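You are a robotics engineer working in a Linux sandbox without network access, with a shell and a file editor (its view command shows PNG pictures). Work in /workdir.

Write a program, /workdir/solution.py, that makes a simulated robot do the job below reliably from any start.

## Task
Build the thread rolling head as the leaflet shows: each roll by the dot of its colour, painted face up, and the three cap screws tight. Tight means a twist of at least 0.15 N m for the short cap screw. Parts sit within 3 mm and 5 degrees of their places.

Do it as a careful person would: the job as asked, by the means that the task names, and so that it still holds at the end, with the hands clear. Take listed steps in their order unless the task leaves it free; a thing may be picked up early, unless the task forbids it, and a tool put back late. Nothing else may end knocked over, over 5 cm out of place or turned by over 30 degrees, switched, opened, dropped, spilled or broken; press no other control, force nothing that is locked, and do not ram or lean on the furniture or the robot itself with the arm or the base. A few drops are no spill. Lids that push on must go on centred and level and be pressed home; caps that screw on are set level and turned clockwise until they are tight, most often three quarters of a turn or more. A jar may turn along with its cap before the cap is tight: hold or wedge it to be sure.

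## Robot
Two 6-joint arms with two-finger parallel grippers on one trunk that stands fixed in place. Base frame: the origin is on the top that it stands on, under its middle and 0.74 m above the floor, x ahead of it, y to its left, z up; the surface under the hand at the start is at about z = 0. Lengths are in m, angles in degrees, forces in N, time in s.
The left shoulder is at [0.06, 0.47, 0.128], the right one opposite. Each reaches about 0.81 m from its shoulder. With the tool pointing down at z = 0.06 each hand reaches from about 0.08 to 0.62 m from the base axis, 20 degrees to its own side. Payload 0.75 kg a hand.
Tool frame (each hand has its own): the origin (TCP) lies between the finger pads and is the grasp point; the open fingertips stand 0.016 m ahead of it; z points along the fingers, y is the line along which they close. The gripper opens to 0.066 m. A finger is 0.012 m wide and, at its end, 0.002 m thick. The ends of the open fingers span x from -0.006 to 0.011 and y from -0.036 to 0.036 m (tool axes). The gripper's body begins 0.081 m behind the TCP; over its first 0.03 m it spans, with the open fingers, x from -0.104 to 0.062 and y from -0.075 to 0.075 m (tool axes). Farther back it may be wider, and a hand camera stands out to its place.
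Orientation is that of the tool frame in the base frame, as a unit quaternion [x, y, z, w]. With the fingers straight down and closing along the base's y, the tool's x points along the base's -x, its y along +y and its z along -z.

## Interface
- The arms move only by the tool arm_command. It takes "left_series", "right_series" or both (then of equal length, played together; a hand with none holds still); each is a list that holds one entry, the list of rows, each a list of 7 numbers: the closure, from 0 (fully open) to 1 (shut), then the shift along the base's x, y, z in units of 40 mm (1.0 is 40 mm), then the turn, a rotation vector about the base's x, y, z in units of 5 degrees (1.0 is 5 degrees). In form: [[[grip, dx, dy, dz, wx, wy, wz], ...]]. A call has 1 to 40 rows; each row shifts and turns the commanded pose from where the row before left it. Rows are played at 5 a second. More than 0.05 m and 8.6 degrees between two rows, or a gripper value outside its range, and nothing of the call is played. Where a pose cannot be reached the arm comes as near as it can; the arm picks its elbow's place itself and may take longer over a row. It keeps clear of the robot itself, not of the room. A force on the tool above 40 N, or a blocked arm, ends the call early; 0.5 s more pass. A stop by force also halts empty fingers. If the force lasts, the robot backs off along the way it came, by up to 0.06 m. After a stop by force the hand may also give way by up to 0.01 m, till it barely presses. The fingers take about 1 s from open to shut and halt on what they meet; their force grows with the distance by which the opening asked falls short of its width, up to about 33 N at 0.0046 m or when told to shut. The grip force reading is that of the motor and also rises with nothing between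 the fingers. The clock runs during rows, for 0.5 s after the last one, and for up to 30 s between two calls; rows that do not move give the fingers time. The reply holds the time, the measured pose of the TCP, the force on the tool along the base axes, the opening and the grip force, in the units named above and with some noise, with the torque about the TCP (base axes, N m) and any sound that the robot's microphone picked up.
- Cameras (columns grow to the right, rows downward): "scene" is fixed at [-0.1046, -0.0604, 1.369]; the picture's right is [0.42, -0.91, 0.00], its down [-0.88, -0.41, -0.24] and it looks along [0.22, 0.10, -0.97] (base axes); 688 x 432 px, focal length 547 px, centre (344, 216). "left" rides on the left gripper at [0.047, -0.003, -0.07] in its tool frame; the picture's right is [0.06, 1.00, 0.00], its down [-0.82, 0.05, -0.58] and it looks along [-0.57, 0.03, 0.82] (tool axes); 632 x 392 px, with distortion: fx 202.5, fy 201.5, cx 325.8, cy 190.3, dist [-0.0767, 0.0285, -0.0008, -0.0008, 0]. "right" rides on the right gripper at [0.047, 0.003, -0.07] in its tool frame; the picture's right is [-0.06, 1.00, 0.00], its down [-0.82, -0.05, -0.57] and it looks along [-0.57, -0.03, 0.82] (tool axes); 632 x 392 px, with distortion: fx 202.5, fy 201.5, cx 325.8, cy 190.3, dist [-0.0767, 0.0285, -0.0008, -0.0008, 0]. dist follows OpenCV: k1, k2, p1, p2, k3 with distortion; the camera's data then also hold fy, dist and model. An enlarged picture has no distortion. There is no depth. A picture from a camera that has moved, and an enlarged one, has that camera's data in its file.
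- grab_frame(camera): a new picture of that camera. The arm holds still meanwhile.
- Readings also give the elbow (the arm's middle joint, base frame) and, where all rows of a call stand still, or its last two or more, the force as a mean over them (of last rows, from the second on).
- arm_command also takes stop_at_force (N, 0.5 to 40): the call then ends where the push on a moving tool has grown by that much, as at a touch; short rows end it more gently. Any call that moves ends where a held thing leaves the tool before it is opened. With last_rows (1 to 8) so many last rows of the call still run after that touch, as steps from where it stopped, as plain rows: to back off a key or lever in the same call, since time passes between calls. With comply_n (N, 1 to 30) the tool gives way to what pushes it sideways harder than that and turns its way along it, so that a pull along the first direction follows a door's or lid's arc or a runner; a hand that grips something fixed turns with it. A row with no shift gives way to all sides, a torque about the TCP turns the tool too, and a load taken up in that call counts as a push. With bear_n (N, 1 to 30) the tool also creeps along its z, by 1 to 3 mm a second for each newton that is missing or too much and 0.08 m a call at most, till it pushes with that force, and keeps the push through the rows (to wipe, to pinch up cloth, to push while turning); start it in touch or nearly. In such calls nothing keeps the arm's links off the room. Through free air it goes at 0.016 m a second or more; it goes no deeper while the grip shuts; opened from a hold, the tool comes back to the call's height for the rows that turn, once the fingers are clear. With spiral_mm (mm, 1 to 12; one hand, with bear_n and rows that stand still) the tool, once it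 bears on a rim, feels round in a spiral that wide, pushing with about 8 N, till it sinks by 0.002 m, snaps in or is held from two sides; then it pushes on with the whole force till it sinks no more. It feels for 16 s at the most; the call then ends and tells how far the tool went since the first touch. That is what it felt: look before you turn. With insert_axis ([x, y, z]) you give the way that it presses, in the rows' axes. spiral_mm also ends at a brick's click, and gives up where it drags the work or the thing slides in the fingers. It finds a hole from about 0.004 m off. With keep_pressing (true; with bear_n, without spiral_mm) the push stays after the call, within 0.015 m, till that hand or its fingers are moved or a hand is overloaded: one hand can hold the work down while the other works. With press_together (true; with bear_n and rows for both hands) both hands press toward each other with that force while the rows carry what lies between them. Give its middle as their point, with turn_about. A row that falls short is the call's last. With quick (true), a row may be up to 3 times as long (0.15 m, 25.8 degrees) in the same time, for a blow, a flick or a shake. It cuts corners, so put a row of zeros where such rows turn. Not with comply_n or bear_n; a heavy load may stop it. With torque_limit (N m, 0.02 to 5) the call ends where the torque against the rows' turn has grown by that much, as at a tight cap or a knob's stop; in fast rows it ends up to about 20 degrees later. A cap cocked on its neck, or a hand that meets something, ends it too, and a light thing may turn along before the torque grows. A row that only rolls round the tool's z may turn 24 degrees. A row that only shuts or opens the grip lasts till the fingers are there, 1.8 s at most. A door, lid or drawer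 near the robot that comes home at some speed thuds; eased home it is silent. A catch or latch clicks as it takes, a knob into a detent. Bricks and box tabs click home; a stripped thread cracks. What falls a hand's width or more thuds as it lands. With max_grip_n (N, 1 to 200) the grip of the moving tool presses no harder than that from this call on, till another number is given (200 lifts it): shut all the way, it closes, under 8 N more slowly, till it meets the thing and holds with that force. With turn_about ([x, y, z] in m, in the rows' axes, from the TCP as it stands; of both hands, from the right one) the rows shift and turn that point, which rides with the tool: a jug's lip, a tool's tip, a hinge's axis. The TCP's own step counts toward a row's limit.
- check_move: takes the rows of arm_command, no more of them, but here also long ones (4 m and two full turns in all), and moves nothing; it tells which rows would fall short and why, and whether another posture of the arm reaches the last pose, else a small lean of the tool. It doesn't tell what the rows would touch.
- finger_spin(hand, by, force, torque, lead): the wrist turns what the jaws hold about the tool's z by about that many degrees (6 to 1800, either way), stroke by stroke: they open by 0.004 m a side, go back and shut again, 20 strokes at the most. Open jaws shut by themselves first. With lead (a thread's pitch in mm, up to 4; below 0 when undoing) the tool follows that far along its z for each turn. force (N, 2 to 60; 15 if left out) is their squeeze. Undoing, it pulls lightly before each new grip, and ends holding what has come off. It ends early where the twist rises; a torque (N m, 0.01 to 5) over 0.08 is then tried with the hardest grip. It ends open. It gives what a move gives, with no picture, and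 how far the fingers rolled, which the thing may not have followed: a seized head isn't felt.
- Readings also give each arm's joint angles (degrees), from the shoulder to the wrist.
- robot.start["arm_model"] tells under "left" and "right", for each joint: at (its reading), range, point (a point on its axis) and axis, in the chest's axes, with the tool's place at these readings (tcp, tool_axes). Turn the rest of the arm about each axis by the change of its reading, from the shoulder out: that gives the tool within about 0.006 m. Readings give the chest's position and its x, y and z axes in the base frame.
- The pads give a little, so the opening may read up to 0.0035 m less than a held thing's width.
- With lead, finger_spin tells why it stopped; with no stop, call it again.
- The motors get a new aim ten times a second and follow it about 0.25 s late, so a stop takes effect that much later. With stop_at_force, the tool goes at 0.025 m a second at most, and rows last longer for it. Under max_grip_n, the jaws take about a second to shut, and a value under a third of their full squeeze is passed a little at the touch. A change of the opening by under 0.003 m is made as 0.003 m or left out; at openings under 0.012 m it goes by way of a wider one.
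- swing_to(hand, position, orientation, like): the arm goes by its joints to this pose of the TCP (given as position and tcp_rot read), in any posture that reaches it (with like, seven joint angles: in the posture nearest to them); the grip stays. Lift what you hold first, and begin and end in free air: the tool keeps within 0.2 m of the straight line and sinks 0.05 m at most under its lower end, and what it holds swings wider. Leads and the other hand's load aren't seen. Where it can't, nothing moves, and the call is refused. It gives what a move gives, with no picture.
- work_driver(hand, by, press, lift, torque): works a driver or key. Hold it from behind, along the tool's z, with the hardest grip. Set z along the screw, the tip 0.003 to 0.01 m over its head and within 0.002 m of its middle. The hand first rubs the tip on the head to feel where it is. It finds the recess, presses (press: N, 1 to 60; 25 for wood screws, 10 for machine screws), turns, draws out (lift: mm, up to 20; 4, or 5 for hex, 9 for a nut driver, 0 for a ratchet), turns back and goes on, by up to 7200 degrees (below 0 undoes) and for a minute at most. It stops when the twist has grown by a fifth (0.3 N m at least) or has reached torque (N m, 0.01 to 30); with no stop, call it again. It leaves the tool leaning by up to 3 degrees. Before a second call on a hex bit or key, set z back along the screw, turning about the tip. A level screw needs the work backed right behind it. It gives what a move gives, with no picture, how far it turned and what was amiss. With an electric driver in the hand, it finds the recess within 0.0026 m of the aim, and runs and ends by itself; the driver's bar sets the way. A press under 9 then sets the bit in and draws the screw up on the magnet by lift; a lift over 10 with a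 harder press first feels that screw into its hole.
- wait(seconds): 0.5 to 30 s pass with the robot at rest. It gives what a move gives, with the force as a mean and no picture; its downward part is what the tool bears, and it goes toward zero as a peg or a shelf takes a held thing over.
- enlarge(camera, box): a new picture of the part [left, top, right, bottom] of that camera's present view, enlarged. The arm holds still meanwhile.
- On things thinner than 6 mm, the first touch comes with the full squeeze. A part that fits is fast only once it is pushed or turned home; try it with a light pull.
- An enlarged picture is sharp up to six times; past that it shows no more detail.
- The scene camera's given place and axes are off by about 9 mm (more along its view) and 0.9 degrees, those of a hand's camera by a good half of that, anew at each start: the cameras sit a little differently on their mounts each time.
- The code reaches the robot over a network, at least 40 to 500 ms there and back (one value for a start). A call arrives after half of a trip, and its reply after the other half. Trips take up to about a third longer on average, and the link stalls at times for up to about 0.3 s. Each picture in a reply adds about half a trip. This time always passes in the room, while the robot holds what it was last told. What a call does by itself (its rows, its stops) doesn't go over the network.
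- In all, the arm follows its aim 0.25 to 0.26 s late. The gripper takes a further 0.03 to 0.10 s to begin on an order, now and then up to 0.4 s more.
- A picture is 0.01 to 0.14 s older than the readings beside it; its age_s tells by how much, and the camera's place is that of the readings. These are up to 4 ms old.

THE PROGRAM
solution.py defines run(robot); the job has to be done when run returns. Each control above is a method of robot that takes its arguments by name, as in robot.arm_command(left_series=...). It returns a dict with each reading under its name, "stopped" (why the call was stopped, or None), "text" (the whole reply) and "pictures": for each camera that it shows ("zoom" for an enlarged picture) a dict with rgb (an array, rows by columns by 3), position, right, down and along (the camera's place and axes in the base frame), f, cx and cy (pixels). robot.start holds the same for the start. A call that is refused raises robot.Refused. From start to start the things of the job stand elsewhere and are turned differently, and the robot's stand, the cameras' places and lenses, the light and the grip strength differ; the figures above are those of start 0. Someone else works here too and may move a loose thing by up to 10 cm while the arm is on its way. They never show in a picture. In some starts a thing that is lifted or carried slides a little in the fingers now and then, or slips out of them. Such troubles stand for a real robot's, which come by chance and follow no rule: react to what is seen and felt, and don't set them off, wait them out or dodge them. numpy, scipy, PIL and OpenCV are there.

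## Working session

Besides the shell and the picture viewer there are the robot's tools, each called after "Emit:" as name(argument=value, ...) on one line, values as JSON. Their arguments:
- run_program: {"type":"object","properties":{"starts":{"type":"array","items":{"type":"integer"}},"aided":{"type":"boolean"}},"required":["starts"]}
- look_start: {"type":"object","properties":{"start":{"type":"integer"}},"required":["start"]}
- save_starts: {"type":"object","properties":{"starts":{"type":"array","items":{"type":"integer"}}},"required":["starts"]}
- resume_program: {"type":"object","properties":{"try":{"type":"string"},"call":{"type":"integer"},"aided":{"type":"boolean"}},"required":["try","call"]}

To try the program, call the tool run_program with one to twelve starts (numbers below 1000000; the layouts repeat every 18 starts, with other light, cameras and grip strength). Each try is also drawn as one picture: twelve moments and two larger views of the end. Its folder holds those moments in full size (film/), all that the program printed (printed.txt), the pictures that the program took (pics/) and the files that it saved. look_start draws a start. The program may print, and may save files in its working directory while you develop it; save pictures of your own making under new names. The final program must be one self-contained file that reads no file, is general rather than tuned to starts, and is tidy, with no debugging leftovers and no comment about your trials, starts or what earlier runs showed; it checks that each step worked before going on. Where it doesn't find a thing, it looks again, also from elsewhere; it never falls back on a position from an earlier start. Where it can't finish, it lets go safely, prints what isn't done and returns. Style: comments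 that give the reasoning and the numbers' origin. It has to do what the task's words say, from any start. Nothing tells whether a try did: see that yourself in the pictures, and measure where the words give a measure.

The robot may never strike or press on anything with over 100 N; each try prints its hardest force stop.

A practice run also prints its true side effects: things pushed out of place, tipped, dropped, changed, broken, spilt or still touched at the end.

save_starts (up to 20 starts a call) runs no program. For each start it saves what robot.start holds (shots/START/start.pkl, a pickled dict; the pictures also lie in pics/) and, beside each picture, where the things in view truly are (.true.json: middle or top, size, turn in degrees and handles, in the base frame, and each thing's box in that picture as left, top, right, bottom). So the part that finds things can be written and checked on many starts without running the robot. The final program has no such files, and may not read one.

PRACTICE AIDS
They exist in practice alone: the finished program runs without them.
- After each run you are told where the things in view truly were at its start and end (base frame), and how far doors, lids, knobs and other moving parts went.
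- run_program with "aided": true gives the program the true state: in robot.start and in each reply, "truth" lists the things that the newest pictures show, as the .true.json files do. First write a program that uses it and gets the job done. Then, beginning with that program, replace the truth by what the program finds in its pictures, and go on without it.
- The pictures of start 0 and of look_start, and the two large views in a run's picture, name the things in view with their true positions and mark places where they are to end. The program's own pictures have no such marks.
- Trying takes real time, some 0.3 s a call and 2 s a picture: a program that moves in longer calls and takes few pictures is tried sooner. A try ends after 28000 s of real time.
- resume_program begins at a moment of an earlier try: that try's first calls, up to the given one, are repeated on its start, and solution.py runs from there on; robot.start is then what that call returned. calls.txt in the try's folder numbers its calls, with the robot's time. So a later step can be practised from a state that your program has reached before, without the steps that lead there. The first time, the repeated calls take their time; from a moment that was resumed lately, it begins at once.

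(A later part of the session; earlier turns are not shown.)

```bash
cd /workdir && cat src/p7*.py src/p8*.py
```

```text
# ---------------------------------------------------------------- moving and looking

HALVES = ([10, 0, 350, 211], [290, 0, 630, 211])    # the picture above the open fingers, in two zooms


class Looking:
    """Both arms at the bench: how they get about, calibrate themselves and find the things."""

    def __init__(self, robot):
        self.robot = robot
        self.left, self.right = self.arms = Arm(robot, "left"), Arm(robot, "right")
        self.bench = Bench(self.arms)
        self.parked = set()

    def go(self, arm, goal):
        """Bring a hand to a pose, with the other one out of the way."""
        for other in self.arms:
            if other is not arm:
                self.park(other)
        self.parked.discard(arm)
        self.travel(arm, goal)

    def travel(self, arm, goal):
        arm.play(route(self.bench, arm, goal))

    def park(self, arm):
        if arm not in self.parked:
            self.travel(arm, Pose((0.28, 1.05 * arm.shoulder[1], 0.27), pointing(0)))
            self.parked.add(arm)

    def pictures_from(self, arm, pose):
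        try:
            self.go(arm, pose)
        except Trouble:
            return []
        return [arm.shoot(box) for box in HALVES]

    def sweep(self, arm):
        """Pictures of the arm's side of the bench, in three strips that overlap."""
        y = 0.28 if arm is self.left else -0.17
        return [shot for x, lean in ((0.38, 12), (0.30, -2), (0.20, -7))
                for shot in self.pictures_from(arm, Pose((x, y, 0.33), pointing(0, lean * DEG)))]

    def closer_pictures(self):
        """Pictures of the bench piece by piece, from other sides than the sweep's."""
        for arm, ys in ((self.left, (0.08, 0.28, 0.48)), (self.right, (-0.02, -0.22, -0.42))):
            for y, x in itertools.product(ys, (0.46, 0.29, 0.12)):
                q, far, tilt = views(self.bench, arm, np.array([x, y, 0]), (0.33, 0.42), (0, 12, 27))
                if len(q):
                    turned = np.abs(arm.tools(q)[1][:, 0, 0])
                    yield self.pictures_from(arm, arm.true(q[np.argmin(tilt + far + 0.3 * turned + 0.05 * length(q - arm.q))]))

    def find_head(self, shots):
        """The best sighting of the head in the pictures, and the picture that gave it."""
        rolls = sum((shape, i) in self.bench.mounted for i, shape in enumerate(ROLLS))
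        found = [(head, shot) for shot in shots for head in find_body(shot, self.bench.head_shape(), rolls)]
        return max(found, key=lambda pair: pair[0].quality, default=(None, None))

    def calibrate(self, arm, place):
        """Calibrate an arm on views of the body; returns the body's pose in the arm's own frame."""
        seen = []
        for pose in varied_views(self.bench, arm, place):
            try:
                self.go(arm, pose)
            except Trouble:
                continue
            head, shot = self.find_head([arm.shoot_at(place, 85 * MM)])
            if head:
                seen.append((shot.q, shot.camera.inverse() * head.pose))
        if len(seen) >= 6:
            body, misfit = arm.calibrate(seen)
            self.robot.say('calibrated', arm.name, len(seen), misfit, arm.offset / DEG)  #DBG
            if misfit < 2:
                return body
        raise Trouble(f"the {arm.name} arm's views of the body do not agree")

    def get_bearings(self):
        """Calibrate both arms; returns the sweeps that were taken for it."""
        for arm in self.arms:
            arm.offset, arm.base, arm.mount, arm.calibrated = np.zeros(6), Pose(), arm.read_mount, False
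        shots = self.sweep(self.left)
        head, first = self.find_head(shots)
        for more in () if head else self.closer_pictures():
            head, first = self.find_head(more)
            if head:
                break
        else:
            if not head:
                raise Trouble("the body is nowhere to be seen")
        shots += self.sweep(self.right)
        self.robot.tag = 'cal'  #DBG
        for_right, for_left = (self.calibrate(arm, head.centre) for arm in (self.right, self.left))
        # From here on the body stands level on z = 0, where the left arm sees it.
        body = flat(*for_left.p[:2], 0, for_left.yaw)
        self.left.base, self.right.base = body * for_left.inverse(), body * for_right.inverse()
        # That holds for both arms only if it has stayed put since its first picture.
        then = first.arm.true(first.q) * first.arm.mount * first.camera.inverse() * head.pose
        self.robot.say('body', body.p / MM, body.yaw / DEG, 'then', (then.p - body.p) / MM, wrap(then.yaw - body.yaw) / DEG, 'right base', (self.right.base(body.p) - body.p) / MM, rotvec(self.right.base.R) / DEG)  #DBG
        if length((then.p - body.p)[:2]) > 6 * MM or abs(wrap(then.yaw - body.yaw)) > 2.5 * DEG:
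            raise Trouble("the body was moved during the calibration")
        for arm in self.arms:
            arm.calibrated = True
            self.robot.note('cal', arm.name, offset=arm.offset, mount=arm.mount, base=arm.base)  #DBG
        for shot in shots:
            shot.locate(shot.arm.true(shot.q))
        return shots

    def survey(self):
        """Find everything anew, from more places as long as something is missing."""
        self.robot.tag = 'survey'  #DBG
        shots = self.sweep(self.left) + self.sweep(self.right) if self.left.calibrated else self.get_bearings()
        self.robot.tag = 'survey'  #DBG
        bench, more = self.bench, self.closer_pictures()
        bench.things, bench.head = bench.all_of(LEAFLET) or find_leaflet(shots), None
        while shots is not None:
            bench.head = bench.head or self.find_head(shots)[0]
            for shot in shots:
                self.take_in(shot)
            self.robot.say('survey: missing', bench.missing(), ' '.join(f'{t.shape.name}({t.centre[0]*1e3:.0f},{t.centre[1]*1e3:.0f})' for t in bench.things))  #DBG
            shots = next(more, None) if bench.missing() else None
        if not bench.head:
            raise Trouble("the body is nowhere to be seen")

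    def take_in(self, shot):
        """Note the loose things in a picture, but for what is seen on the head or on the leaflet."""
        bench = self.bench
        screens = [solid for thing in bench.all_of(LEAFLET)[:1] + [bench.head] if thing for solid in thing.solids]
        for thing in find_loose(shot):
            if shot.sees(thing.centre[None], screens)[0]:
                bench.note(thing)
        for holder in bench.all_of(SPINDLE_BLOCK) + bench.all_of(SCREW_BLOCK):
            for thing in find_standing(shot, holder):
                bench.note(thing)


# ---------------------------------------------------------------- taking and placing parts

# How far a thing may stray from where it is expected: along, then about x, y and z.
STANDING = (5 * MM, 5 * MM, 1 * MM, 1 * DEG, 1 * DEG, 10 * DEG)
HEAD = (5 * MM, 5 * MM, 1.5 * MM, 0.2 * DEG, 0.2 * DEG, 5 * DEG)
IN_HAND = (1.5 * MM, 0.2 * MM, 1 * MM, 0.3 * DEG, 1.5 * DEG, 1.5 * DEG)     # the jaws fix its y
PLAY = (2 * MM, 2 * MM, 0.3 * MM, 0.2 * DEG, 0.2 * DEG, 3 * DEG)            # the plate on its spindles
ON_HEAD = (1 * MM, 1 * MM, 4 * MM, 1.5 * DEG, 1.5 * DEG, 3 * DEG)

# Heights above its seat at which a part can catch on its way down: the hole's rim, the spindle's
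# top and shoulder, or the plate's top and the post's.
SPINDLE_TOP = BODY_TOP - JOURNAL + SPINDLE_LENGTH
CATCHES = {SPINDLE: [JOURNAL], RING: [SPINDLE_TOP - BODY_TOP, SPINDLE_TOP - JOURNAL - BODY_TOP],
           PLATE: [SPINDLE_TOP - POST_TOP], SCREW: [SHANK, SHANK - PLATE_TOP]}
CATCHES.update({roll: [height - RING_HEIGHT for height in CATCHES[RING]] for roll in ROLLS})
THREAD = 8 * MM         # how far a screw that rests on its thread is above its seat
THE_PLATE = (PLATE, 0)


def levelled(pose, height):
    """A thing that stands level, with the place that the pose gives it at that height."""
    top = pose(height * EZ)
    return flat(*top[:2], top[2] - height, pose.yaw)


class Handling(Looking):
    """Takes parts and leaves them, with a look before and after each move."""

    def look_at(self, arm, thing):
        """A close look at a thing on the bench; returns it as it truly lies."""
        shot = arm.shoot_at(thing.pose(thing.shape.corners), 12 * MM)
        solids = self.bench.solids_near(thing)
        fits = [fit(shot, thing.shape, thing.pose, STANDING, 3 * MM, search, solids) for search in (0, 10 * MM)]
        self.robot.say('  look', thing.shape.name, [(round(f.support, 2), round(f.seen, 2)) for f in fits], (fits[0].centre - thing.centre) / MM, angle_between(fits[0].pose.axis, thing.pose.axis) / DEG)  #DBG
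        for seen in best_of(fits, 0.6, 0.25):
            self.bench.swap(thing, seen)
            return seen
        raise Trouble(f"the {thing.shape.name} is not where it was")

    def look_at_head(self, shot, solids=(), sigma=HEAD):
        """Bring the head's pose up to date from a picture, if that shows enough of it, and the
        plate's pose on it."""
        bench, head = self.bench, self.bench.head
        seen = fit(shot, head.shape, head.pose, sigma, 2.5 * MM, solids=solids)
        if seen.seen > 0.08:
            if seen.support < 0.7:
                seen = fit(shot, head.shape, head.pose, HEAD, 2.5 * MM, 10 * MM, solids)
            self.robot.say('  head', seen.support, seen.seen, (seen.pose.p - head.pose.p) / MM, rotvec(seen.pose.R @ head.pose.R.T) / DEG)  #DBG
            if seen.support < 0.6:
                raise Trouble("the head is not where it was")
            bench.head = Thing(head.shape, levelled(seen.pose, POST_TOP * MM))
        if THE_PLATE in bench.mounted:
            screws = [s.at(head.pose) for key, part in bench.mounted.items() if key[0] is SCREW for s in part.solids]
            before = bench.head.pose * bench.mounted[THE_PLATE].pose
            seen = fit(shot, PLATE, before, PLAY, 3 * MM, solids=screws + list(solids))
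            self.robot.say('  plate', seen.support, seen.seen, (bench.head.pose.inverse() * seen.pose).p / MM, (wrap(3 * (seen.pose.yaw - bench.head.pose.yaw)) / 3) / DEG, (seen.pose.p - before.p) / MM)  #DBG
            if seen.support > 0.5:
                plate = bench.head.pose.inverse() * levelled(seen.pose, PLATE_TOP * MM)
                bench.mount(THE_PLATE, flat(*plate.p, wrap(3 * plate.yaw) / 3))
            elif seen.seen > 0.2:
                raise Trouble("the plate is not where it was")

    def look_at_load(self, arm, shot):
        """Bring the load's pose in the hand up to date: it may have slid."""
        held = arm.held
        if arm.opening < held.shape.width - 4.5 * MM:
            arm.held = None
            raise Trouble(f"the {held.shape.name} has slipped out of the fingers")
        seen = fit(shot, held.shape, shot.tool * held.pose, IN_HAND, 2 * MM, in_hand=True)
        if seen.support < 0.75:
            loose = np.multiply(IN_HAND, (3, 1, 4, 1, 4, 2))
            seen = max(seen, fit(shot, held.shape, shot.tool * held.pose, loose, 4 * MM, 9 * MM, in_hand=True), key=lambda t: t.support)
        new = shot.tool.inverse() * seen.pose
        self.robot.say('  load', seen.support, seen.seen, 'grip', (new(held.shape.grip) - held.pose(held.shape.grip)) / MM, 'foot', (new.p - held.pose.p) / MM, rotvec(new.R @ held.pose.R.T) / DEG)  #DBG
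        if seen.support < 0.5:
            raise Trouble(f"the {held.shape.name} is not in the fingers as it was")
        arm.held = Thing(held.shape, new)

    def take(self, arm, thing, hold):
        """Take a part from the bench; hold is the tool's pose in the part's frame."""
        shape = thing.shape
        arm.closure = 0.0
        self.go(arm, (thing.pose * hold).shifted(RISE * EZ))
        thing = self.look_at(arm, thing)
        grasp = thing.pose * hold
        if self.bench.room(grasp.p[None], grasp.R[None], hand_points(shape.width + TO_TAKE))[0] < -1.5 * MM:
            raise Trouble(f"there is no room to take the {shape.name}")
        self.come_down(arm, grasp, shape.width + TO_TAKE)
        arm.set_opening(0)
        self.robot.say('  shut', arm.opening / MM, arm.reply[arm.name + '_finger_force'], (grasp.inverse() * arm.pose).p / MM)  #DBG
        if not shape.width - 4.5 * MM < arm.opening < shape.width + 1.5 * MM:
            self.let_go(arm, shape)
            raise Trouble(f"the fingers missed the {shape.name}")
        # The jaws have centred it between them and set it parallel to their faces.
        pose = arm.pose.inverse() * thing.pose
        R = about(EX, np.arctan(pose.axis[1] / pose.axis[2]) if abs(pose.axis[2]) > 0.3 else 0) @ pose.R
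        arm.held = Thing(shape, Pose(pose(shape.grip) * (1, 0, 1) - R @ shape.grip, R))
        self.bench.swap(thing)
        arm.ease_to(arm.pose.shifted(30 * MM * EZ), step=8 * MM, touching=True)

    def come_down(self, arm, grasp, opening, across=1.2 * MM):
        """From above a pose, lower the fingers to it, only that wide open."""
        arm.set_opening(opening)
        above = grasp.shifted(18 * MM * EZ)         # the fingertips are still clear of any part
        arm.ease_to(above, PINCH, 15 * MM)
        arm.trim(above, PINCH, across)
        arm.ease_to(grasp.shifted(6 * MM * EZ), PINCH, 8 * MM)
        arm.ease_to(grasp, PINCH, 4 * MM)
        self.robot.say('    down', arm.off_by(grasp, PINCH) / MM, arm.q / DEG)  #DBG

    def let_go(self, arm, shape, up=35 * MM):
        """Open a little and draw the fingers straight up."""
        arm.held = None
        arm.set_opening(shape.width + TO_LET_GO)
        arm.ease_to(arm.pose.shifted(up * EZ), PINCH, 10 * MM, touching=True)

    def lower(self, arm, pose, height):
        """Lower the load to that height over a pose, gently; returns how far above it it stays."""
        hold, foot = arm.held.pose.inverse(), arm.held.pose.p
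        arm.ease_to(pose.shifted(height * EZ) * hold, foot, 4 * MM, touching=True)
        off = arm.off_by(pose * hold, foot)
        self.robot.say('  lower to', height / MM, off / MM, arm.force, arm.opening / MM)  #DBG
        return off[2]

    def look_at_work(self, arm, sigma=HEAD):
        """One picture of the load and the head under it."""
        bench, load = self.bench, arm.pose(arm.held.pose(arm.held.shape.corners))
        shot = arm.shoot_at(np.vstack([bench.head.pose(rim(50 * MM, 50 * MM)), load]), 6 * MM)
        self.look_at_load(arm, shot)
        shot.held = arm.held
        shot.locate(shot.tool)
        self.look_at_head(shot, sigma=sigma)

    def lead_in(self, arm, key, local):
        """From above the head, lead the load down to a pose in the body's frame; returns whether
        it got there."""
        bench, shape = self.bench, key[0]
        catches, rest = np.multiply(CATCHES[shape], MM), THREAD if shape is SCREW else 0

        def target(catch):
            """A screw has to find the hole of the plate first, which has some play on the body."""
            if shape is SCREW and catch == catches[0]:
                hole = bench.mounted[THE_PLATE].pose(np.r_[POSTS[key[1]], 0] * MM)
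                return bench.head.pose * local.shifted((hole - local.p) * (1, 1, 0))
            return bench.head.pose * local

        def tool(height):
            return target(catches[0]).shifted((catches[0] + height) * EZ) * arm.held.pose.inverse()

        arm.ease_to(tool(14 * MM), arm.held.pose.p)
        self.look_at_work(arm, np.multiply(HEAD, 0.1))
        arm.ease_to(tool(6 * MM), arm.held.pose.p, 5 * MM)
        arm.trim(tool(6 * MM), arm.held.pose.p, 0.5 * MM)
        for catch in catches:
            depth = min(6 * MM, catch - rest + 2 * MM)
            if self.lower(arm, target(catch), catch - depth) > catch - 2 * MM and catch - depth > rest:
                return False
        return self.lower(arm, target(0), rest - 3 * MM) < rest + 2.5 * MM

    def put_on(self, arm, key):
        """Put the load on the head and let go; returns its pose in the body's frame."""
        bench, shape = self.bench, key[0]
        top, rest = CATCHES[shape][0] * MM, THREAD if shape is SCREW else 0
        for _ in range(4):
            target = (bench.head.pose * seat(*key)).shifted(rest * EZ)
            cost, pose = placing(bench, arm, shape, arm.held.pose.inverse(), target, graze=2 * MM)
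            if cost == np.inf:
                raise Trouble(f"the {shape.name} cannot be put on as it is held")
            local = bench.head.pose.inverse() * pose.shifted(-rest * EZ)
            above = pose.shifted((top - rest + 35 * MM) * EZ) * arm.held.pose.inverse()
            self.go(arm, vantage(bench, arm, above))
            self.look_at_work(arm)
            if length((arm.pose.p - above.p)[:2]) > 15 * MM:
                self.go(arm, above)
            if self.lead_in(arm, key, local):
                self.let_go(arm, shape, max(top - rest, 25 * MM))
                return local.shifted(rest * EZ)
            self.robot.say('CAUGHT', shape.name)  #DBG
            arm.ease_to(arm.pose.shifted((above.p[2] - arm.pose.p[2]) * EZ), step=6 * MM, touching=True)
        raise Trouble(f"the {shape.name} catches on its way down")

    def inspect(self, arm, key, local):
        """Look at a part on the head; returns its true pose in the body's frame."""
        bench, shape = self.bench, key[0]
        bench.mount(key, local)
        arm.closure = 0.0
        pose = arm.pose
        self.go(arm, pose.shifted((0.125 - pose(PINCH)[2]) * EZ))
        bench.mount(key)
        expected = Thing(shape, bench.head.pose * local)
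        shot = arm.shoot_at(bench.head.pose(rim(50 * MM, 50 * MM)), 8 * MM)
        self.look_at_head(shot, expected.solids)
        seen = fit(shot, shape, bench.head.pose * local, ON_HEAD, 3 * MM, solids=bench.head.solids)
        found = bench.head.pose.inverse() * seen.pose
        self.robot.say('  inspect', shape.name, seen.support, seen.seen, (found(shape.middle) - local(shape.middle)) / MM, rotvec(found.R @ local.R.T) / DEG)  #DBG
        if seen.support < 0.4:
            raise Trouble(f"the {shape.name} is not on the head")
        return found

    def set_down(self, arm, target):
        """Leave the load on the bench at a target."""
        shape = arm.held.shape
        cost, pose = placing(self.bench, arm, shape, arm.held.pose.inverse(), target, graze=2 * MM)
        if cost == np.inf:
            raise Trouble(f"the {shape.name} cannot be set down as it is held")
        self.go(arm, pose.shifted(30 * MM * EZ) * arm.held.pose.inverse())
        self.look_at_load(arm, arm.shoot_at(arm.pose(arm.held.pose(shape.corners)), 10 * MM))
        arm.ease_to(pose.shifted(6 * MM * EZ) * arm.held.pose.inverse(), arm.held.pose.p)
        self.lower(arm, pose, -2 * MM)
        thing = Thing(shape, arm.pose * arm.held.pose)
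        self.let_go(arm, shape)
        thing = Thing(shape, pose.shifted((thing.centre - pose(shape.middle)) * (1, 1, 0)))
        self.bench.things.append(thing)
        return thing
```

```bash
cd /workdir && cat src/p9*.py; cat m_tq.py; cat ev.py; cat pv.py
```

```text
# ---------------------------------------------------------------- the job

PITCH = 1.25 * MM       # of an M8 thread
AXIS = PINCH * EZ       # where the fingers hold a screw's head to turn it


class Job(Handling):
    """Builds the head step by step."""

    def target(self, key):
        return (self.bench.head.pose * seat(*key)).shifted((THREAD if key[0] is SCREW else 0) * EZ)

    def choose(self, keys):
        """The easiest way to bring some loose part straight to one of these seats."""
        options = []
        for arm in self.arms:
            for thing in self.bench.all_of(keys[0][0]):
                ways = grasps(self.bench, arm, thing)
                for key in keys:
                    cost, hold = transfer(self.bench, arm, thing, self.target(key), ways)
                    options.append((cost + (arm in self.parked), arm, thing, hold, key))
        return min(options, key=lambda option: option[0])

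    def free_places(self, shape, but=None):
        """Poses in which a part could rest on the bench, the roomiest first."""
        spots = np.array([(x, y, 5 * MM) for x in np.arange(0.18, 0.45, 0.02) for y in np.arange(-0.12, 0.42, 0.02)])
        others = [t for t in self.bench.fixed + self.bench.things + [self.bench.head] if t is not but]
        room = np.min([solid.gap(spots) for t in others for solid in t.obstacles], 0)
        room -= length(shape.corners[:, :2]).max()
        if shape in (SPINDLE, SCREW):
            turns = [(yaw, SCREW_TILT if shape is SCREW else np.pi / 2) for yaw in np.arange(8) * 45 * DEG]
        else:
            turns = [(yaw, 0) for yaw in (np.arange(4) * 30 * DEG if shape is PLATE else [0])]
        return [(spot, [resting(shape, spot, *t) for t in turns]) for spot, free in zip(spots, room) if free > 30 * MM]

    def hand_over(self, keys):
        """Set a part down where, and so that, an arm can take it to one of these seats."""
        bench, shape, best = self.bench, keys[0][0], (np.inf,)
        for thing in bench.all_of(shape):
            ways = {arm: grasps(bench, arm, thing) for arm in self.arms}
            places = self.free_places(shape, thing)
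            places.sort(key=lambda place: length(place[0][:2] - (0.30, 0.04)))
            for spot, poses in places[:60:6]:
                for pose in poses:
                    cost, hold, arm = min((transfer(bench, arm, thing, pose, ways[arm]) + (arm,) for arm in self.arms), key=lambda o: o[0])
                    if cost < best[0]:
                        cost += min(transfer(bench, other, Thing(shape, pose), self.target(key))[0] for other in self.arms for key in keys[:1])
                        best = min(best, (cost, arm, thing, hold, pose), key=lambda o: o[0])
                if best[0] < 16:
                    break
            if best[0] < np.inf:
                break
        if best[0] == np.inf:
            raise Trouble(f"no way was found to bring the {shape.name} to the head")
        cost, arm, thing, hold, pose = best
        self.robot.say('hand over', shape.name, arm.name, cost, thing.centre / MM, pose.p / MM)  #DBG
        self.take(arm, thing, hold)
        self.set_down(arm, pose)

    def add(self, keys):
        """Put one part on, at whichever of these seats is easiest."""
        self.robot.tag = keys[0][0].name; self.robot.checkpoint(self, globals())  #DBG
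        cost, arm, thing, hold, key = self.choose(keys)
        if cost > 25:
            self.hand_over(keys)
            cost, arm, thing, hold, key = self.choose(keys)
        if cost == np.inf:
            raise Trouble(f"the {key[0].name} cannot be brought to the head")
        self.robot.say('add', key[0].name, key[1], arm.name, cost, thing.centre / MM, 'lean', angle_between(hold.axis, -EZ) / DEG)  #DBG
        self.take(arm, thing, hold)
        local = self.put_on(arm, key)
        found = self.inspect(arm, key, local)
        if key == THE_PLATE:        # whichever way round it is, it has a hole over each post
            local = flat(*found.p[:2], local.p[2], wrap(3 * found.yaw) / 3)
        self.bench.mount(key, local)
        return key

    def spin_pose(self, place):
        """The cost, the arm and the tool's pose with which a screw's head at a place is turned.
        The tool stands on the screw's axis, and leans only as far as the arm's reach demands."""
        way, lean = (x.ravel() for x in np.meshgrid(np.arange(12) * 30 * DEG, np.array([0, 2, 4, 6, 9]) * DEG))
        options = []
        for arm in self.arms:
            R = turn(heading(way) * lean[:, None]) @ pointing(np.arctan2(*(place - arm.shoulder)[1::-1]))
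            p = place - PINCH[2] * R[..., 2]
            q = arm.solve(p, R, SPARE)
            cost = (lean / (3 * DEG))**2 + (np.maximum(65 * DEG - q[:, 2], 0) / (12 * DEG))**2 + (arm is self.right)
            cost += sum(12 * np.exp(-(length((q - bad)[:, :5]) / (5 * DEG))**2) for bad in arm.shunned)
            options += [(c, arm, Pose(*pose)) for c, *pose in zip(cost, p, R) if not np.isnan(c)]
        return min(options, key=lambda option: option[0], default=(np.inf, None, None))

    def tighten(self, i):
        """Turn the i-th screw in by strokes of the wrist till it is tight."""
        key, bench = (SCREW, i), self.bench
        self.robot.tag = 'tighten'; self.robot.checkpoint(self, globals())  #DBG

        def stance(height):
            return self.spin_pose((bench.head.pose * seat(*key))(SCREW.grip + (max(height, 0) + 1.5 * MM) * EZ))[1:]

        arm, pose = stance(THREAD)
        if not arm:
            raise Trouble("no arm reaches the screw upright")
        arm.closure = 0.0
        self.go(arm, pose.shifted(30 * MM * EZ))
        found = self.inspect(arm, key, bench.mounted[key].pose)
        bench.mount(key, found)
        height = found.p[2] - seat(*key).p[2]
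        self.come_down(arm, stance(height)[1], SCREW.width + 8 * MM, 0.6 * MM)
        first, last = arm.roll_room()
        for _ in range(14):
            goal = stance(height)[1]
            goal = Pose(goal.p, goal.R @ about(EZ, first - arm.solve(goal.p, goal.R)[5]))
            arm.roll(first - arm.q[5], 23 * DEG)
            if length(arm.off_by(goal, AXIS)) > 1.5 * MM:
                arm.ease_to(goal, AXIS)
                arm.trim(goal, AXIS, 0.8 * MM)
            off = arm.off_by(goal, AXIS)
            arm.set_opening(0)
            width, start = arm.opening, arm.q[5]
            tight = arm.roll(last - start, (23 if height > 3 * MM else 8) * DEG, torque_limit=0.2)
            height -= (arm.q[5] - start) / (2 * np.pi) * PITCH
            self.robot.say('  stroke', off / MM, width / MM, arm.opening / MM, (arm.q[5] - start) / DEG, 'height', height / MM, arm.reply[arm.name + '_torque'][2] * 100, arm.force, arm.off_by(goal, AXIS) / MM, tight, [t['centre'] for t in self.robot.truth or [] if 'cap screw' in t['name'] and t['centre'][2] > .06])  #DBG
            if tight:
                arm.play([], pause=3); self.robot.say('    held', arm.reply[arm.name + '_torque'][2] * 100, arm.q[5] / DEG)  #DBG
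            arm.set_opening(SCREW.width + 8 * MM)
            if tight or height < -4 * MM:
                break
        arm.ease_to(arm.pose.shifted(20 * MM * EZ))
        arm.roll(-arm.q[5], 23 * DEG)
        found = self.inspect(arm, key, seat(*key))
        bench.mount(key, found)

    def draw_out(self):
        """Slide the bare body outward if a post stands too near the trunk to be reached upright.
        The shut fingers pull it by its bore, so it does not turn."""
        bench, origin = self.bench, self.bench.head.pose.p
        self.robot.checkpoint(self, globals())  #DBG

        def cost(shift):
            return sum(self.spin_pose(bench.head.pose(np.r_[post, POST_TOP + 20] * MM) + shift)[0] for post in POSTS)

        def free(shift):
            edge = np.vstack([bench.head.pose(rim(62 * MM, 2 * MM, count=48)) + share * shift for share in (0.5, 1)])
            return min(solid.gap(edge).min() for thing in bench.things for solid in thing.obstacles) > 0

        for _ in range(3):
            if cost(0) < 4:
                return
            goals = [origin + far * heading(way) for far in np.array([15, 25, 35, 43]) * MM for way in np.arange(-5, 6) * 15 * DEG]
            shifts = [0 * EZ] + [(goal - bench.head.pose.p) * (1, 1, 0) for goal in goals]
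            shift = min(filter(free, shifts), key=lambda s: min(cost(s), 99) + length(s) / (50 * MM), default=0 * EZ)
            if length(shift) < 4 * MM:
                return
            arm, bore = self.left, bench.head.pose((BODY_TOP - 4) * MM * EZ)
            R = pointing(*(x.ravel() for x in np.meshgrid(SPINS, np.array([0, 8, 16, -8, -16]) * DEG)))
            p = bore - R @ PINCH
            hand = hand_points(0)
            ways = costs(bench, arm, p + 12 * MM * EZ, R, hand) + costs(bench, arm, p + shift, R, hand, bench.head)
            self.robot.say('draw out', shift / MM, cost(0), cost(shift), ways.min())  #DBG
            if ways.min() == np.inf:
                return
            grip = Pose(bore - p[np.argmin(ways)], R[np.argmin(ways)])
            arm.closure = 0.0
            self.go(arm, Pose(bore - grip.p + 75 * MM * EZ, grip.R))
            self.look_at_head(arm.shoot_at(bench.head.pose(rim(50 * MM, 50 * MM)), 8 * MM))
            start = Pose(bench.head.pose((BODY_TOP - 4) * MM * EZ) - grip.p, grip.R)
            self.come_down(arm, start, 0)
            end = start.shifted(shift + 3 * MM * unit(shift))       # the fingers have that much play
            arm.ease_to(end, PINCH, 4 * MM, touching=True)
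            self.robot.say('  pulled', arm.off_by(end, PINCH) / MM, arm.force)  #DBG
            arm.ease_to(end.shifted(-np.clip(arm.off_by(end, PINCH), -6 * MM, 6 * MM)), PINCH, 4 * MM, touching=True)
            self.robot.say('  pulled', arm.off_by(end, PINCH) / MM, arm.force)  #DBG
            moved = ((arm.pose.p - start.p) - 3 * MM * unit(shift)) * (1, 1, 0)
            bench.head = Thing(bench.head.shape, bench.head.pose.shifted(moved))
            arm.ease_to(start.shifted(moved + 5 * MM * EZ), PINCH, touching=True)
            arm.ease_to(start.shifted(moved + 75 * MM * EZ), PINCH, 15 * MM)
            arm.set_opening(FULL_OPENING)
            self.look_at_head(arm.shoot_at(bench.head.pose(rim(50 * MM, 50 * MM)), 8 * MM))

    def build(self):
        self.survey()
        self.draw_out()
        for shapes in ([SPINDLE] * 3, [RING] * 3, ROLLS, [PLATE], [SCREW] * 3):
            keys = [(shape, i) for i, shape in enumerate(shapes)]
            while keys:
                keys.remove(self.add([k for k in keys if k[0] is keys[0][0]]))
        for i in range(3):
            self.tighten(i)
        for arm in self.arms:
            self.park(arm)
def run(robot):
    from dev import load_job
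    job=load_job(robot,globals(),'/workdir/runs/017_start6/ck_457.pkl'); bench=job.bench
    key=(SCREW,0); arm=job.left
    def tr():
        T=robot.truth or []; b=[t for t in T if 'body' in t['name']]
        return [t['yaw'] for t in T if 'cap screw' in t['name']], b and (b[0]['centre'][:2], b[0]['yaw'])
    def stance(roll,x,up):
        c=(bench.head.pose*seat(*key))(SCREW.grip+up*MM*EZ); pose=job.spin_pose(c)[2]
        R=pose.R@about(EZ,roll*DEG-arm.solve(pose.p,pose.R)[5]); return Pose(c-R@np.array([x,0,13])*MM,R), np.array([x,0,13])*MM
    job.go(arm,stance(0,0,0)[0].shifted(30*MM*EZ))
    job.inspect(arm,key,seat(*key)); bench.mount(key,seat(*key))
    job.come_down(arm,stance(0,3,1)[0],SCREW.width+8*MM,.6*MM)
    roll=0
    x,up=2.5,3.5
    def grip(roll,force):
        arm.roll(roll*DEG-arm.q[5],23*DEG)
        g,pt=stance(roll,x,up); arm.ease_to(g,pt); arm.trim(g,pt,.8*MM); arm.closure=1.; arm.play([],pause=5,max_grip_n=force)
    def sweep(a,b,step,pause=1):
        path=[arm.solve(g.p,g.R) for g,_ in [stance(s,x,up) for s in np.linspace(a,b,int(abs(b-a)/step)+1)[1:]]]
        arm.play(path,True,pause=pause)
        return f"{tr()[0][0]:.0f} t{arm.reply['left_torque'][2]*100:.0f} w{arm.opening/MM:.1f} F{arm.reply['left_finger_force']:.0f}"
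    def st(): return f"{tr()[0][0]:.0f} t{arm.reply['left_torque'][2]*100:.0f} w{arm.opening/MM:.1f}"
    for mode in ('dwell','many'):
        grip(0,200); out=[mode,sweep(0,-60,6)]; arm.set_opening(SCREW.width+8*MM); grip(-120,20); a=-120
        if mode=='dwell':
            out+=[sweep(a,a+24,6)]; a+=24
            for k in range(20):
                out+=[sweep(a,a+4,4)]; a+=4
                if arm.reply['left_torque'][2]>.13:
                    for j in range(2): arm.read(robot.wait(seconds=10)); out+=['W'+st()]
                if tr()[0][0]<-95 and arm.opening>11.8*MM: break
        else:
            for k in range(3):
                out+=[sweep(a,a+120,4) for a in (-120,0)]; arm.set_opening(SCREW.width+8*MM); grip(-120,20)
        robot.say('|'.join(out),tr())
        arm.set_opening(SCREW.width+8*MM)
# ev.py RUNS : things that moved while not held / slips / slides
import pickle,sys,numpy as np
for run in sys.argv[1:]:
    lg,notes=pickle.load(open(run+'/log.pkl','rb')); known={}; out=[]
    prev=None
    for i,(n,kw,r,tag) in enumerate(lg):
        T=r.get('truth')
        if r.get('stopped') and 'torque' not in r['stopped']: out.append(f"  {i} {r['time_s']}s {tag} STOP {r['stopped'][:70]} rows {len((kw.get('left_series') or kw.get('right_series'))[0])}")
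        snd=[l for l in r.get('text','').split('\n') if 'sound' in l.lower() or 'heard' in l.lower()]
        if snd: out.append(f'  {i} {tag} {snd[0][:80]}')
        if not T: continue
        if 'left_position' in r: hands=[np.array(r[h+'_position']) for h in('left','right')]
        for t in T:
            if any(k in t['name'] for k in('ring','spindle','screw')) and 'block' not in t['name']:
                c=np.array(t['centre']); L=known.setdefault(t['name'],[])
                if c[2]<.04 and min(np.linalg.norm(c-h) for h in hands)>.04 and not any(np.linalg.norm(c-x)<.006 for x in L):
                    L.append(c)
                    if len(L)>3 and c[2]<.03: out.append(f"  {i} {tag} new place of {t['name']} {c} tilt {t['tilt']}")
                continue
            c=np.array(t['centre']); o=known.get(t['name'])
            if o is not None and np.linalg.norm(c-o[0])>.004 and c[2]<.04 and (min(np.linalg.norm(c-h) for h in hands)>.04 or 'body' in t['name']): out.append(f"  {i} {tag} {t['name']} {o[0]} -> {c} yaw {o[1]}->{t['yaw']} tilt {t['tilt']} (last seen {o[2]})")
            if o is None or np.linalg.norm(c-o[0])>.004: known[t['name']]=(c,t['yaw'],i)
            else: known[t['name']]=(o[0],o[1],i)
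    print(run); print('\n'.join(out))
# pv.py RUN out idx... : the program's pictures at these call numbers with the fits drawn
import sys; from viz import *
run=sys.argv[1]; idx=[int(x) for x in sys.argv[3:]]
lg,notes,ps=load(run,False); F={i:k for i,a,k in notes if a[0]=='fits'}; ims=[]; L=[]
for i in idx:
    p=min(ps,key=lambda p:abs(p['i']-i)); im=(255*(cv2.imread(p['file'])/255)**.7).astype('u1')
    for px,g in F.get(p['i'],{}).get('fits',[]):
        for (x,y),k in zip(px,g): cv2.circle(im,(int(x*8+.5),int(y*8+.5)),8,(0,255,255) if k>.5 else (0,0,255),-1,cv2.LINE_AA,3)
    ims.append(im); L.append(p['i'])
sheet(ims,sys.argv[2],cols=2 if len(ims)<=4 else 3,scale=.9 if len(ims)<=4 else .66,labels=L)
```

View /workdir/start0/pics/000_scene.png

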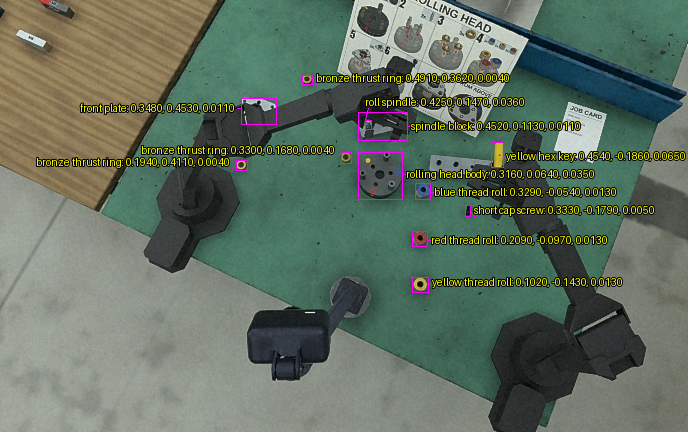

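```bash
cd /workdir && ls runs | tail -30; cut -c1-170 runs/017_start6/say.txt | head -60; echo ...; cut -c1-200 runs/017_start6/say.txt | tail -60; ls runs/017_start6
```

```text
012_start9
013_start9
014_start9
015_start0
015_start6
015_start8
015_start9
016_start6
017_start0
017_start2
017_start6
017_start7
017_start8
017_start9
018_start6
019_start6
020_start6
021_start1
021_start10
021_start11
021_start12
021_start13
021_start14
021_start2
021_start3
021_start4
021_start5
021_start6
021_start7
022_start6
[36 55s] calibrated right 8 0.72 [ 0.  -0.2  0.7 -2.3 -0.   1.9]
[53 89s] calibrated left 8 0.47 [-0.  -0.4  0.1  1.7  0.1 -1.6]
[53 89s] body [295.3  66.6   0. ] 171.13 then [ 0.2 -0.4 -0.3] 0.08 right base [-0.1  6.7  1. ] [-0.2 -0.3  1.3]
[53 89s] survey: missing [] leaflet(572,160) leaflet(572,159) ring(460,210) screw(432,-9) screw(540,-73) plate(460,384) spindle block(327,249) ring(216,336) ring(158,183)
[53 89s] add spindle 2 left 0.83 [326.5 249.3  36.7] lean 0.0
[55 99s]   look spindle [(np.float64(0.96), np.float64(0.62)), (np.float64(0.96), np.float64(0.62))] [ 0.5  0.1 -0.7] 0.7
[57 104s]     trim -0.63 [ 0.2  0.6 -0.3]
[59 108s]     down [ 0.6  0.2 -0. ] [-39.3   7.8 115.4  -1.8  57.2  -9.6]
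[60 110s]   shut 12.7 33.0 [-0.6  0.3  0.2]
[63 116s]   load 0.84 0.75 grip [-0.1  0.   2.5] foot [-0.7 -0.1  2.5] [ 0.2 -0.9  0. ]
[63 116s]   head 0.96 0.57 [ 1.1 -0.2  0.6] [-0.1 -0.  -0. ]
[65 118s]   load 0.88 0.77 grip [-0.1  0.   0.3] foot [ 0.  -0.   0.3] [0.  0.2 0. ]
[65 118s]   head 0.97 0.54 [-0.1  0.2 -0.2] [-0.  0.  0.]
[66 121s]     trim 1.2 [-1.3 -0.2 -1.8]
[67 122s]     trim 0.08 [-0.1  0.1 -2.2]
[68 125s]   lower to 7.0 [ 0.6 -0.7 10.3] [-1.   0.5  6.7] 12.7
[69 127s]   lower to -3.0 [ 0.6 -1.  -0.5] [ 0.5 -0.5  7.5] 12.7
[73 133s]   head 0.96 0.82 [-0.1 -0.4  0. ] [-0.   0.  -0.1]
[73 133s]   inspect spindle 0.88 0.76 [ 0.4 -0.4  0.8] [ 0.  0. -0.]
[73 133s] add spindle 0 left 1.0 [312.5 289.2  36.7] lean 0.0
[75 136s]   look spindle [(np.float64(0.84), np.float64(0.62)), (np.float64(0.98), np.float64(0.62))] [ 1.6  2.  -0.4] 0.48
[77 141s]     trim 1.21 [-1.1 -0.7 -1.9]
[78 143s]     trim -0.09 [-0.4  0.4 -1.9]
[80 147s]     down [-0.6 -1.  -0.7] [-34.9   2.1 123.1  -2.4  55.4  -5.3]
[81 149s]   shut 12.7 32.7 [ 0.2 -0.5  1. ]
[84 156s]   load 0.85 0.73 grip [-0.2  0.   0.8] foot [-0.6  0.4  0.8] [-0.5 -0.8 -0.1]
[84 156s]   head 0.97 0.74 [ 0.   0.2 -0.3] [-0.  0.  0.]
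[86 159s]   load 0.91 0.73 grip [ 0. -0.  0.] foot [0. 0. 0.] [-0.  0. -0.]
[86 159s]   head 0.93 0.61 [-0.1 -0.1  0. ] [-0.  0. -0.]
[87 161s]     trim 1.24 [-0.5 -1.6  0.7]
[88 163s]     trim 1.02 [-0.5 -1.3  0.6]
[89 164s]     trim 0.78 [-0.2 -1.2  0.7]
[90 166s]     trim 0.66 [-0.  -1.4  1.1]
[91 168s]   lower to 7.0 [0.4 0.1 6.9] [0.6 0.  2.7] 12.5
[92 170s]   lower to -3.0 [ 0.5  0.1 -0.2] [ 0.4 -0.2 10.5] 12.5
[96 177s]   head 0.95 0.86 [ 0.1 -0.   0.3] [0. 0. 0.]
[96 177s]   inspect spindle 0.85 0.61 [-0.2 -0.1  0.7] [-0. -0.  0.]
[96 177s] add spindle 1 left 1.04 [338.8 205.3  36.7] lean 0.0
[98 181s]   look spindle [(np.float64(0.97), np.float64(0.6)), (np.float64(0.98), np.float64(0.6))] [ 0.9  1.7 -0.8] 0.76
[100 186s]     trim -0.18 [ 0.5 -0.3  0.1]
[102 191s]     down [-0.2  0.3 -1.1] [-43.1  14.  106.7  -1.7  59.9 -13.8]
[103 192s]   shut 12.5 33.1 [0.4 0.4 1.3]
[106 199s]   load 0.9 0.75 grip [-0.2  0.   0.6] foot [-0.9 -0.   0.6] [ 0.1 -1.   0. ]
[106 199s]   head 0.95 0.68 [-0.   0.  -0.5] [-0.1 -0.  -0. ]
[108 201s]   load 0.88 0.75 grip [-0.1  0.   0.1] foot [0.1 0.  0.1] [-0.   0.2 -0. ]
[108 201s]   head 0.97 0.62 [-0.2 -0.1  0.2] [-0. -0. -0.]
[109 204s]     trim 0.16 [-0.4  0.3  1. ]
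[110 207s]   lower to 7.0 [-0.2  0.7  4.1] [ 1.6 -2.3  0.8] 12.7
[111 209s]   lower to -3.0 [ 0.2 -0.2 -0.2] [-0.6  0.7  8.7] 12.7
[115 216s]   head 0.96 0.76 [-0.1 -0.1 -0.1] [-0.1  0.   0. ]
[115 216s]   inspect spindle 0.79 0.63 [0.2 0.2 0.3] [ 0.1 -0.3  0. ]
[115 216s] add ring 0 left 6.38 [157.6 182.7   4.2] lean 0.0
[117 220s]   look ring [(np.float64(0.99), np.float64(1.0)), (np.float64(0.99), np.float64(1.0))] [-0.1 -0.   0.2] 0.2
[119 225s]     trim -1.92 [ 1.6  1.3 -1.4]
[120 226s]     trim 0.01 [-0.4  1.2 -1.5]
[122 231s]     down [ 0.1 -0.6  1.2] [-71.4   5.  127.5  -1.3  47.5  -9.9]
[123 232s]   shut 24.2 33.2 [-0.3 -0.2 -0.8]
[126 238s]   load 0.63 0.96 grip [ 1.4 -0.1 -0.7] foot [ 1.2 -0.1 -0.7] [ 0.  -1.5  0. ]
[126 238s]   head 1.0 0.49 [0.3 0.1 0.1] [-0.  0. -0.]
[128 241s]   load 0.62 0.95 grip [ 0.   0.1 -0. ] foot [ 0.   0.1 -0. ] [0. 0. 0.]
...
[375 752s]     trim -0.47 [ 0.6 -0.1  0.2]
[377 758s]   stroke [ 0.6 -0.1  0.2] 10.4 10.4 317.18 height 3.94 4.0 [ 1.1 -1.3 -0.1] [ 0.5  0.2 -0.7] False [[0.336, 0.056, 0.075], [0.263, 0.029, 0.079], [0.276, 0.106, 0.079]]
[380 765s]     trim -0.29 [ 1.3 -1.4 -0.9]
[382 772s]   stroke [ 1.3 -1.4 -0.9] 11.4 11.4 317.32 height 2.84 1.0 [ 1.4 -2.3 -5.2] [ 2.6 -1.3 -1.5] False [[0.337, 0.056, 0.074], [0.263, 0.029, 0.079], [0.277, 0.106, 0.079]]
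[385 780s]     trim -0.68 [0.8 0.  1.5]
[388 792s]   stroke [0.8 0.  1.5] 11.7 11.7 317.11 height 1.74 4.0 [-1.3  1.6 -0.4] [0.4 0.  0.6] False [[0.337, 0.056, 0.072], [0.263, 0.029, 0.079], [0.277, 0.106, 0.079]]
[391 799s]     trim -0.28 [ 0.3  0.1 -1.1]
[394 812s]   stroke [ 0.3  0.1 -1.1] 12.0 12.2 316.81 height 0.64 16.0 [ 2.  -4.   1.4] [ 0.7 -0.  -2.2] False [[0.337, 0.056, 0.071], [0.263, 0.029, 0.079], [0.277, 0.106, 0.079]]
[398 820s] STOP stopped in row 4 (left hand): the torque grew by the amount asked; the commanded pose is now the measured one [] [ -55.8   30.2   71.7   -1.5   77.9 -146.4] [-55.8  30.2  71.7  -1.6  7
[398 820s]   stroke [ 0.7 -0.  -0.9] 11.4 12.0 11.6 height 0.6 -6.0 [-0.7  1.1  0.4] [ 0.8  0.1 -0.7] True [[0.337, 0.056, 0.071], [0.263, 0.029, 0.079], [0.277, 0.106, 0.079]]
[399 822s]     held -4.0 -146.61
[404 830s]   head 0.96 0.15 [ 1.1  0.2 -0.1] [ 0.   0.  -0.4]
[404 830s]   plate 0.68 0.68 [-0.2 -0.  69.6] 0.18 [ 0.1 -0.   0. ]
[404 830s]   inspect screw 1.0 0.65 [ 0.1 -0.2  0.2] [ 0.1 -0.  -0. ]
[407 833s]   head 1.0 0.39 [-0.1  0.2  0.4] [-0.   0.   0.1]
[407 833s]   plate 0.75 0.7 [-0.1  0.  69.2] -0.25 [-0.1 -0.  -0.4]
[407 833s]   inspect screw 0.86 0.66 [ 0.3 -0.3  0.3] [-0.1 -0.1  0. ]
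[409 838s]     trim 0.85 [-0.7 -0.5  0.3]
[410 839s]     trim -1.49 [1.3 0.7 0.2]
[411 841s]     trim -0.43 [0.3 0.3 0.2]
[413 845s]     down [ 0.1  0.6 -1.2] [-58.9  15.7  93.3  -1.1  70.9   1.1]
[415 849s]     trim 0.06 [-0.  -0.1  0.6]
[417 855s]   stroke [-0.  -0.1  0.6] 10.4 10.4 318.27 height 7.2 3.0 [ 1.5 -2.1 -4.7] [ 0.4 -0.3 -0.2] False [[0.337, 0.056, 0.071], [0.263, 0.029, 0.079], [0.277, 0.106, 0.078]]
[421 867s]   stroke [ 0.7 -0.5  1. ] 11.4 10.4 318.18 height 6.09 8.0 [ 1.1 -2.1 -3.1] [0.  0.  0.4] False [[0.337, 0.056, 0.071], [0.263, 0.029, 0.079], [0.277, 0.106, 0.077]]
[425 878s]   stroke [ 0.7 -0.1  0.8] 11.7 10.4 318.6 height 4.99 3.0 [ 1.  -4.1  0.2] [ 0.1 -0.   0.1] False [[0.337, 0.056, 0.071], [0.263, 0.029, 0.079], [0.277, 0.106, 0.076]]
[428 885s]     trim -0.53 [ 0.7 -0.1  0.5]
[430 892s]   stroke [ 0.7 -0.1  0.5] 11.7 10.4 318.23 height 3.88 4.0 [ 1.7 -4.7 -8.2] [ 1.  -0.7 -0.7] False [[0.337, 0.056, 0.071], [0.263, 0.029, 0.079], [0.277, 0.106, 0.075]]
[434 903s]   stroke [ 1.  -0.5 -0.2] 11.7 11.7 318.79 height 2.78 -2.0 [ 0. -1.  0.] [ 0.4 -0.2 -1. ] False [[0.337, 0.056, 0.071], [0.263, 0.029, 0.079], [0.277, 0.106, 0.074]]
[439 920s]   stroke [1.  0.3 0.4] 12.0 12.0 318.49 height 1.67 2.0 [ 0.8 -1.2 -1.2] [ 0.3 -0.2 -0.7] False [[0.337, 0.056, 0.071], [0.263, 0.029, 0.079], [0.277, 0.106, 0.072]]
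[442 928s]     trim -0.63 [0.  1.2 0.3]
[445 942s]   stroke [0.  1.2 0.3] 10.4 10.9 316.53 height 0.57 31.0 [-1.4  0.4 -1.3] [-0.7  0.6 -0.8] False [[0.337, 0.056, 0.071], [0.263, 0.029, 0.079], [0.277, 0.106, 0.071]]
[448 950s]     trim -0.75 [ 0.4  0.9 -0.7]
[451 962s] STOP stopped in row 1 (left hand): the torque grew by the amount asked; the commanded pose is now the measured one [] [-58.3  16.1  94.1  -2.3  69.5 156. ] [-58.5  16.2  94.2  -2.   69.6 16
[451 962s]   stroke [ 0.4  0.9 -0.7] 11.7 10.7 314.6 height -0.52 0.0 [ 1.7 -2.2  0.7] [0.4 0.1 0.1] True [[0.337, 0.056, 0.071], [0.263, 0.029, 0.079], [0.277, 0.106, 0.071]]
[452 964s]     held 6.0 155.77
[457 971s]   head 1.0 0.42 [ 0.1 -0.1 -0.3] [ 0. -0. -0.]
[457 971s]   plate 0.73 0.68 [-0.2  0.1 69.1] -0.23 [ 0.  -0.1 -0.1]
[457 971s]   inspect screw 1.0 0.66 [ 0.2 -0.3  0.7] [ 0.1 -0.2 -0. ]
[460 974s]   head 0.97 0.2 [-0.3 -0.1 -0.1] [ 0. -0. -0.]
[460 974s]   plate 0.73 0.68 [ 0.  -0.  69.4] -0.15 [-0.2  0.1  0.3]
[460 974s]   inspect screw 0.89 0.65 [ 0.2 -0.4  0.2] [-0.1 -0.1 -0. ]
[462 979s]     trim 1.07 [-0.9 -0.5 -1.4]
[463 980s]     trim 0.6 [-0.6 -0.2 -1.6]
[465 985s]     down [-0.5 -0.5 -0.4] [-64.9  27.6  74.7  -1.4  77.8   1.3]
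[467 989s]     trim 0.8 [-0.4 -1.1  1.1]
[469 995s]   stroke [-0.4 -1.1  1.1] 10.4 10.4 318.23 height 7.14 2.0 [ 2.1 -2.8  0.3] [0.3 0.1 0.1] False [[0.336, 0.056, 0.071], [0.263, 0.03, 0.078], [0.277, 0.106, 0.071]]
[472 1002s]     trim 0.52 [-1.   0.9 -1.1]
[474 1008s]   stroke [-1.   0.9 -1.1] 12.0 11.7 318.56 height 6.04 5.0 [ 1.4 -1.7 -4.4] [-0.4  0.7 -1.8] False [[0.336, 0.056, 0.071], [0.263, 0.03, 0.077], [0.277, 0.106, 0.071]]
[478 1018s]   stroke [-0.4 -0.2 -0.3] 12.2 12.0 318.27 height 4.93 -1.0 [ 0.8 -2.5 -0.4] [-0.2  0.5 -1.2] False [[0.336, 0.056, 0.071], [0.263, 0.03, 0.076], [0.277, 0.107, 0.071]]
[482 1029s]   stroke [-0.6  0.2  0.4] 10.4 10.4 318.3 height 3.83 1.0 [ 0.8 -2.6  1. ] [ 0.1  0.6 -0.6] False [[0.336, 0.056, 0.071], [0.263, 0.03, 0.074], [0.277, 0.107, 0.071]]
[486 1040s]   stroke [-0.8  1.1  0.5] 11.7 10.7 318.59 height 2.72 0.0 [ 1.9 -3.7  0.1] [-1.1  1.6 -0.4] False [[0.336, 0.056, 0.071], [0.263, 0.03, 0.073], [0.277, 0.107, 0.071]]
[489 1048s]     trim 0.56 [-0.7  0.2  0.1]
[492 1061s]   stroke [-0.7  0.2  0.1] 10.7 10.4 318.21 height 1.61 2.0 [-0.8  0.7 -9.8] [ 0.1 -0.2 -0.8] False [[0.335, 0.056, 0.071], [0.262, 0.031, 0.072], [0.277, 0.107, 0.071]]
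[495 1068s]     trim 0.4 [-0.2 -0.5  0.5]
[498 1083s] STOP stopped in row 1 (left hand): the held thing left the tool; the commanded pose is now the measured one [] [-64.8  27.6  75.7  -1.1  75.9 159.7] [-65.2  27.7  75.5  -1.1  76.6 160. ]
[498 1083s]   stroke [-0.2 -0.5  0.5] 10.9 0.0 318.67 height 0.51 1.0 [ 0.8 -2.2  0.7] [ 1.9 -1.3  0.3] True [[0.332, 0.055, 0.071], [0.257, 0.033, 0.071], [0.276, 0.109, 0.071]]
[499 1085s]     held -3.0 159.68
[504 1093s]   head 0.91 0.2 [-3.7  2.  -0.3] [ 0.   0.  -3.7]
[504 1093s]   plate 0.64 0.75 [ 0.1  0.  69.6] -0.17 [-0.  -0.1  0.2]
[504 1093s]   inspect screw 0.97 0.67 [ 0.1 -0.2  0.5] [-0.  -0.1  0. ]
calls.txt
ck_115.pkl
ck_138.pkl
ck_159.pkl
ck_180.pkl
ck_200.pkl
ck_223.pkl
ck_245.pkl
ck_265.pkl
ck_286.pkl
ck_307.pkl
ck_349.pkl
ck_404.pkl
ck_457.pkl
ck_53.pkl
ck_73.pkl
ck_96.pkl
film
film.png
log.pkl
pics
printed.txt
say.txt
solution.py
```

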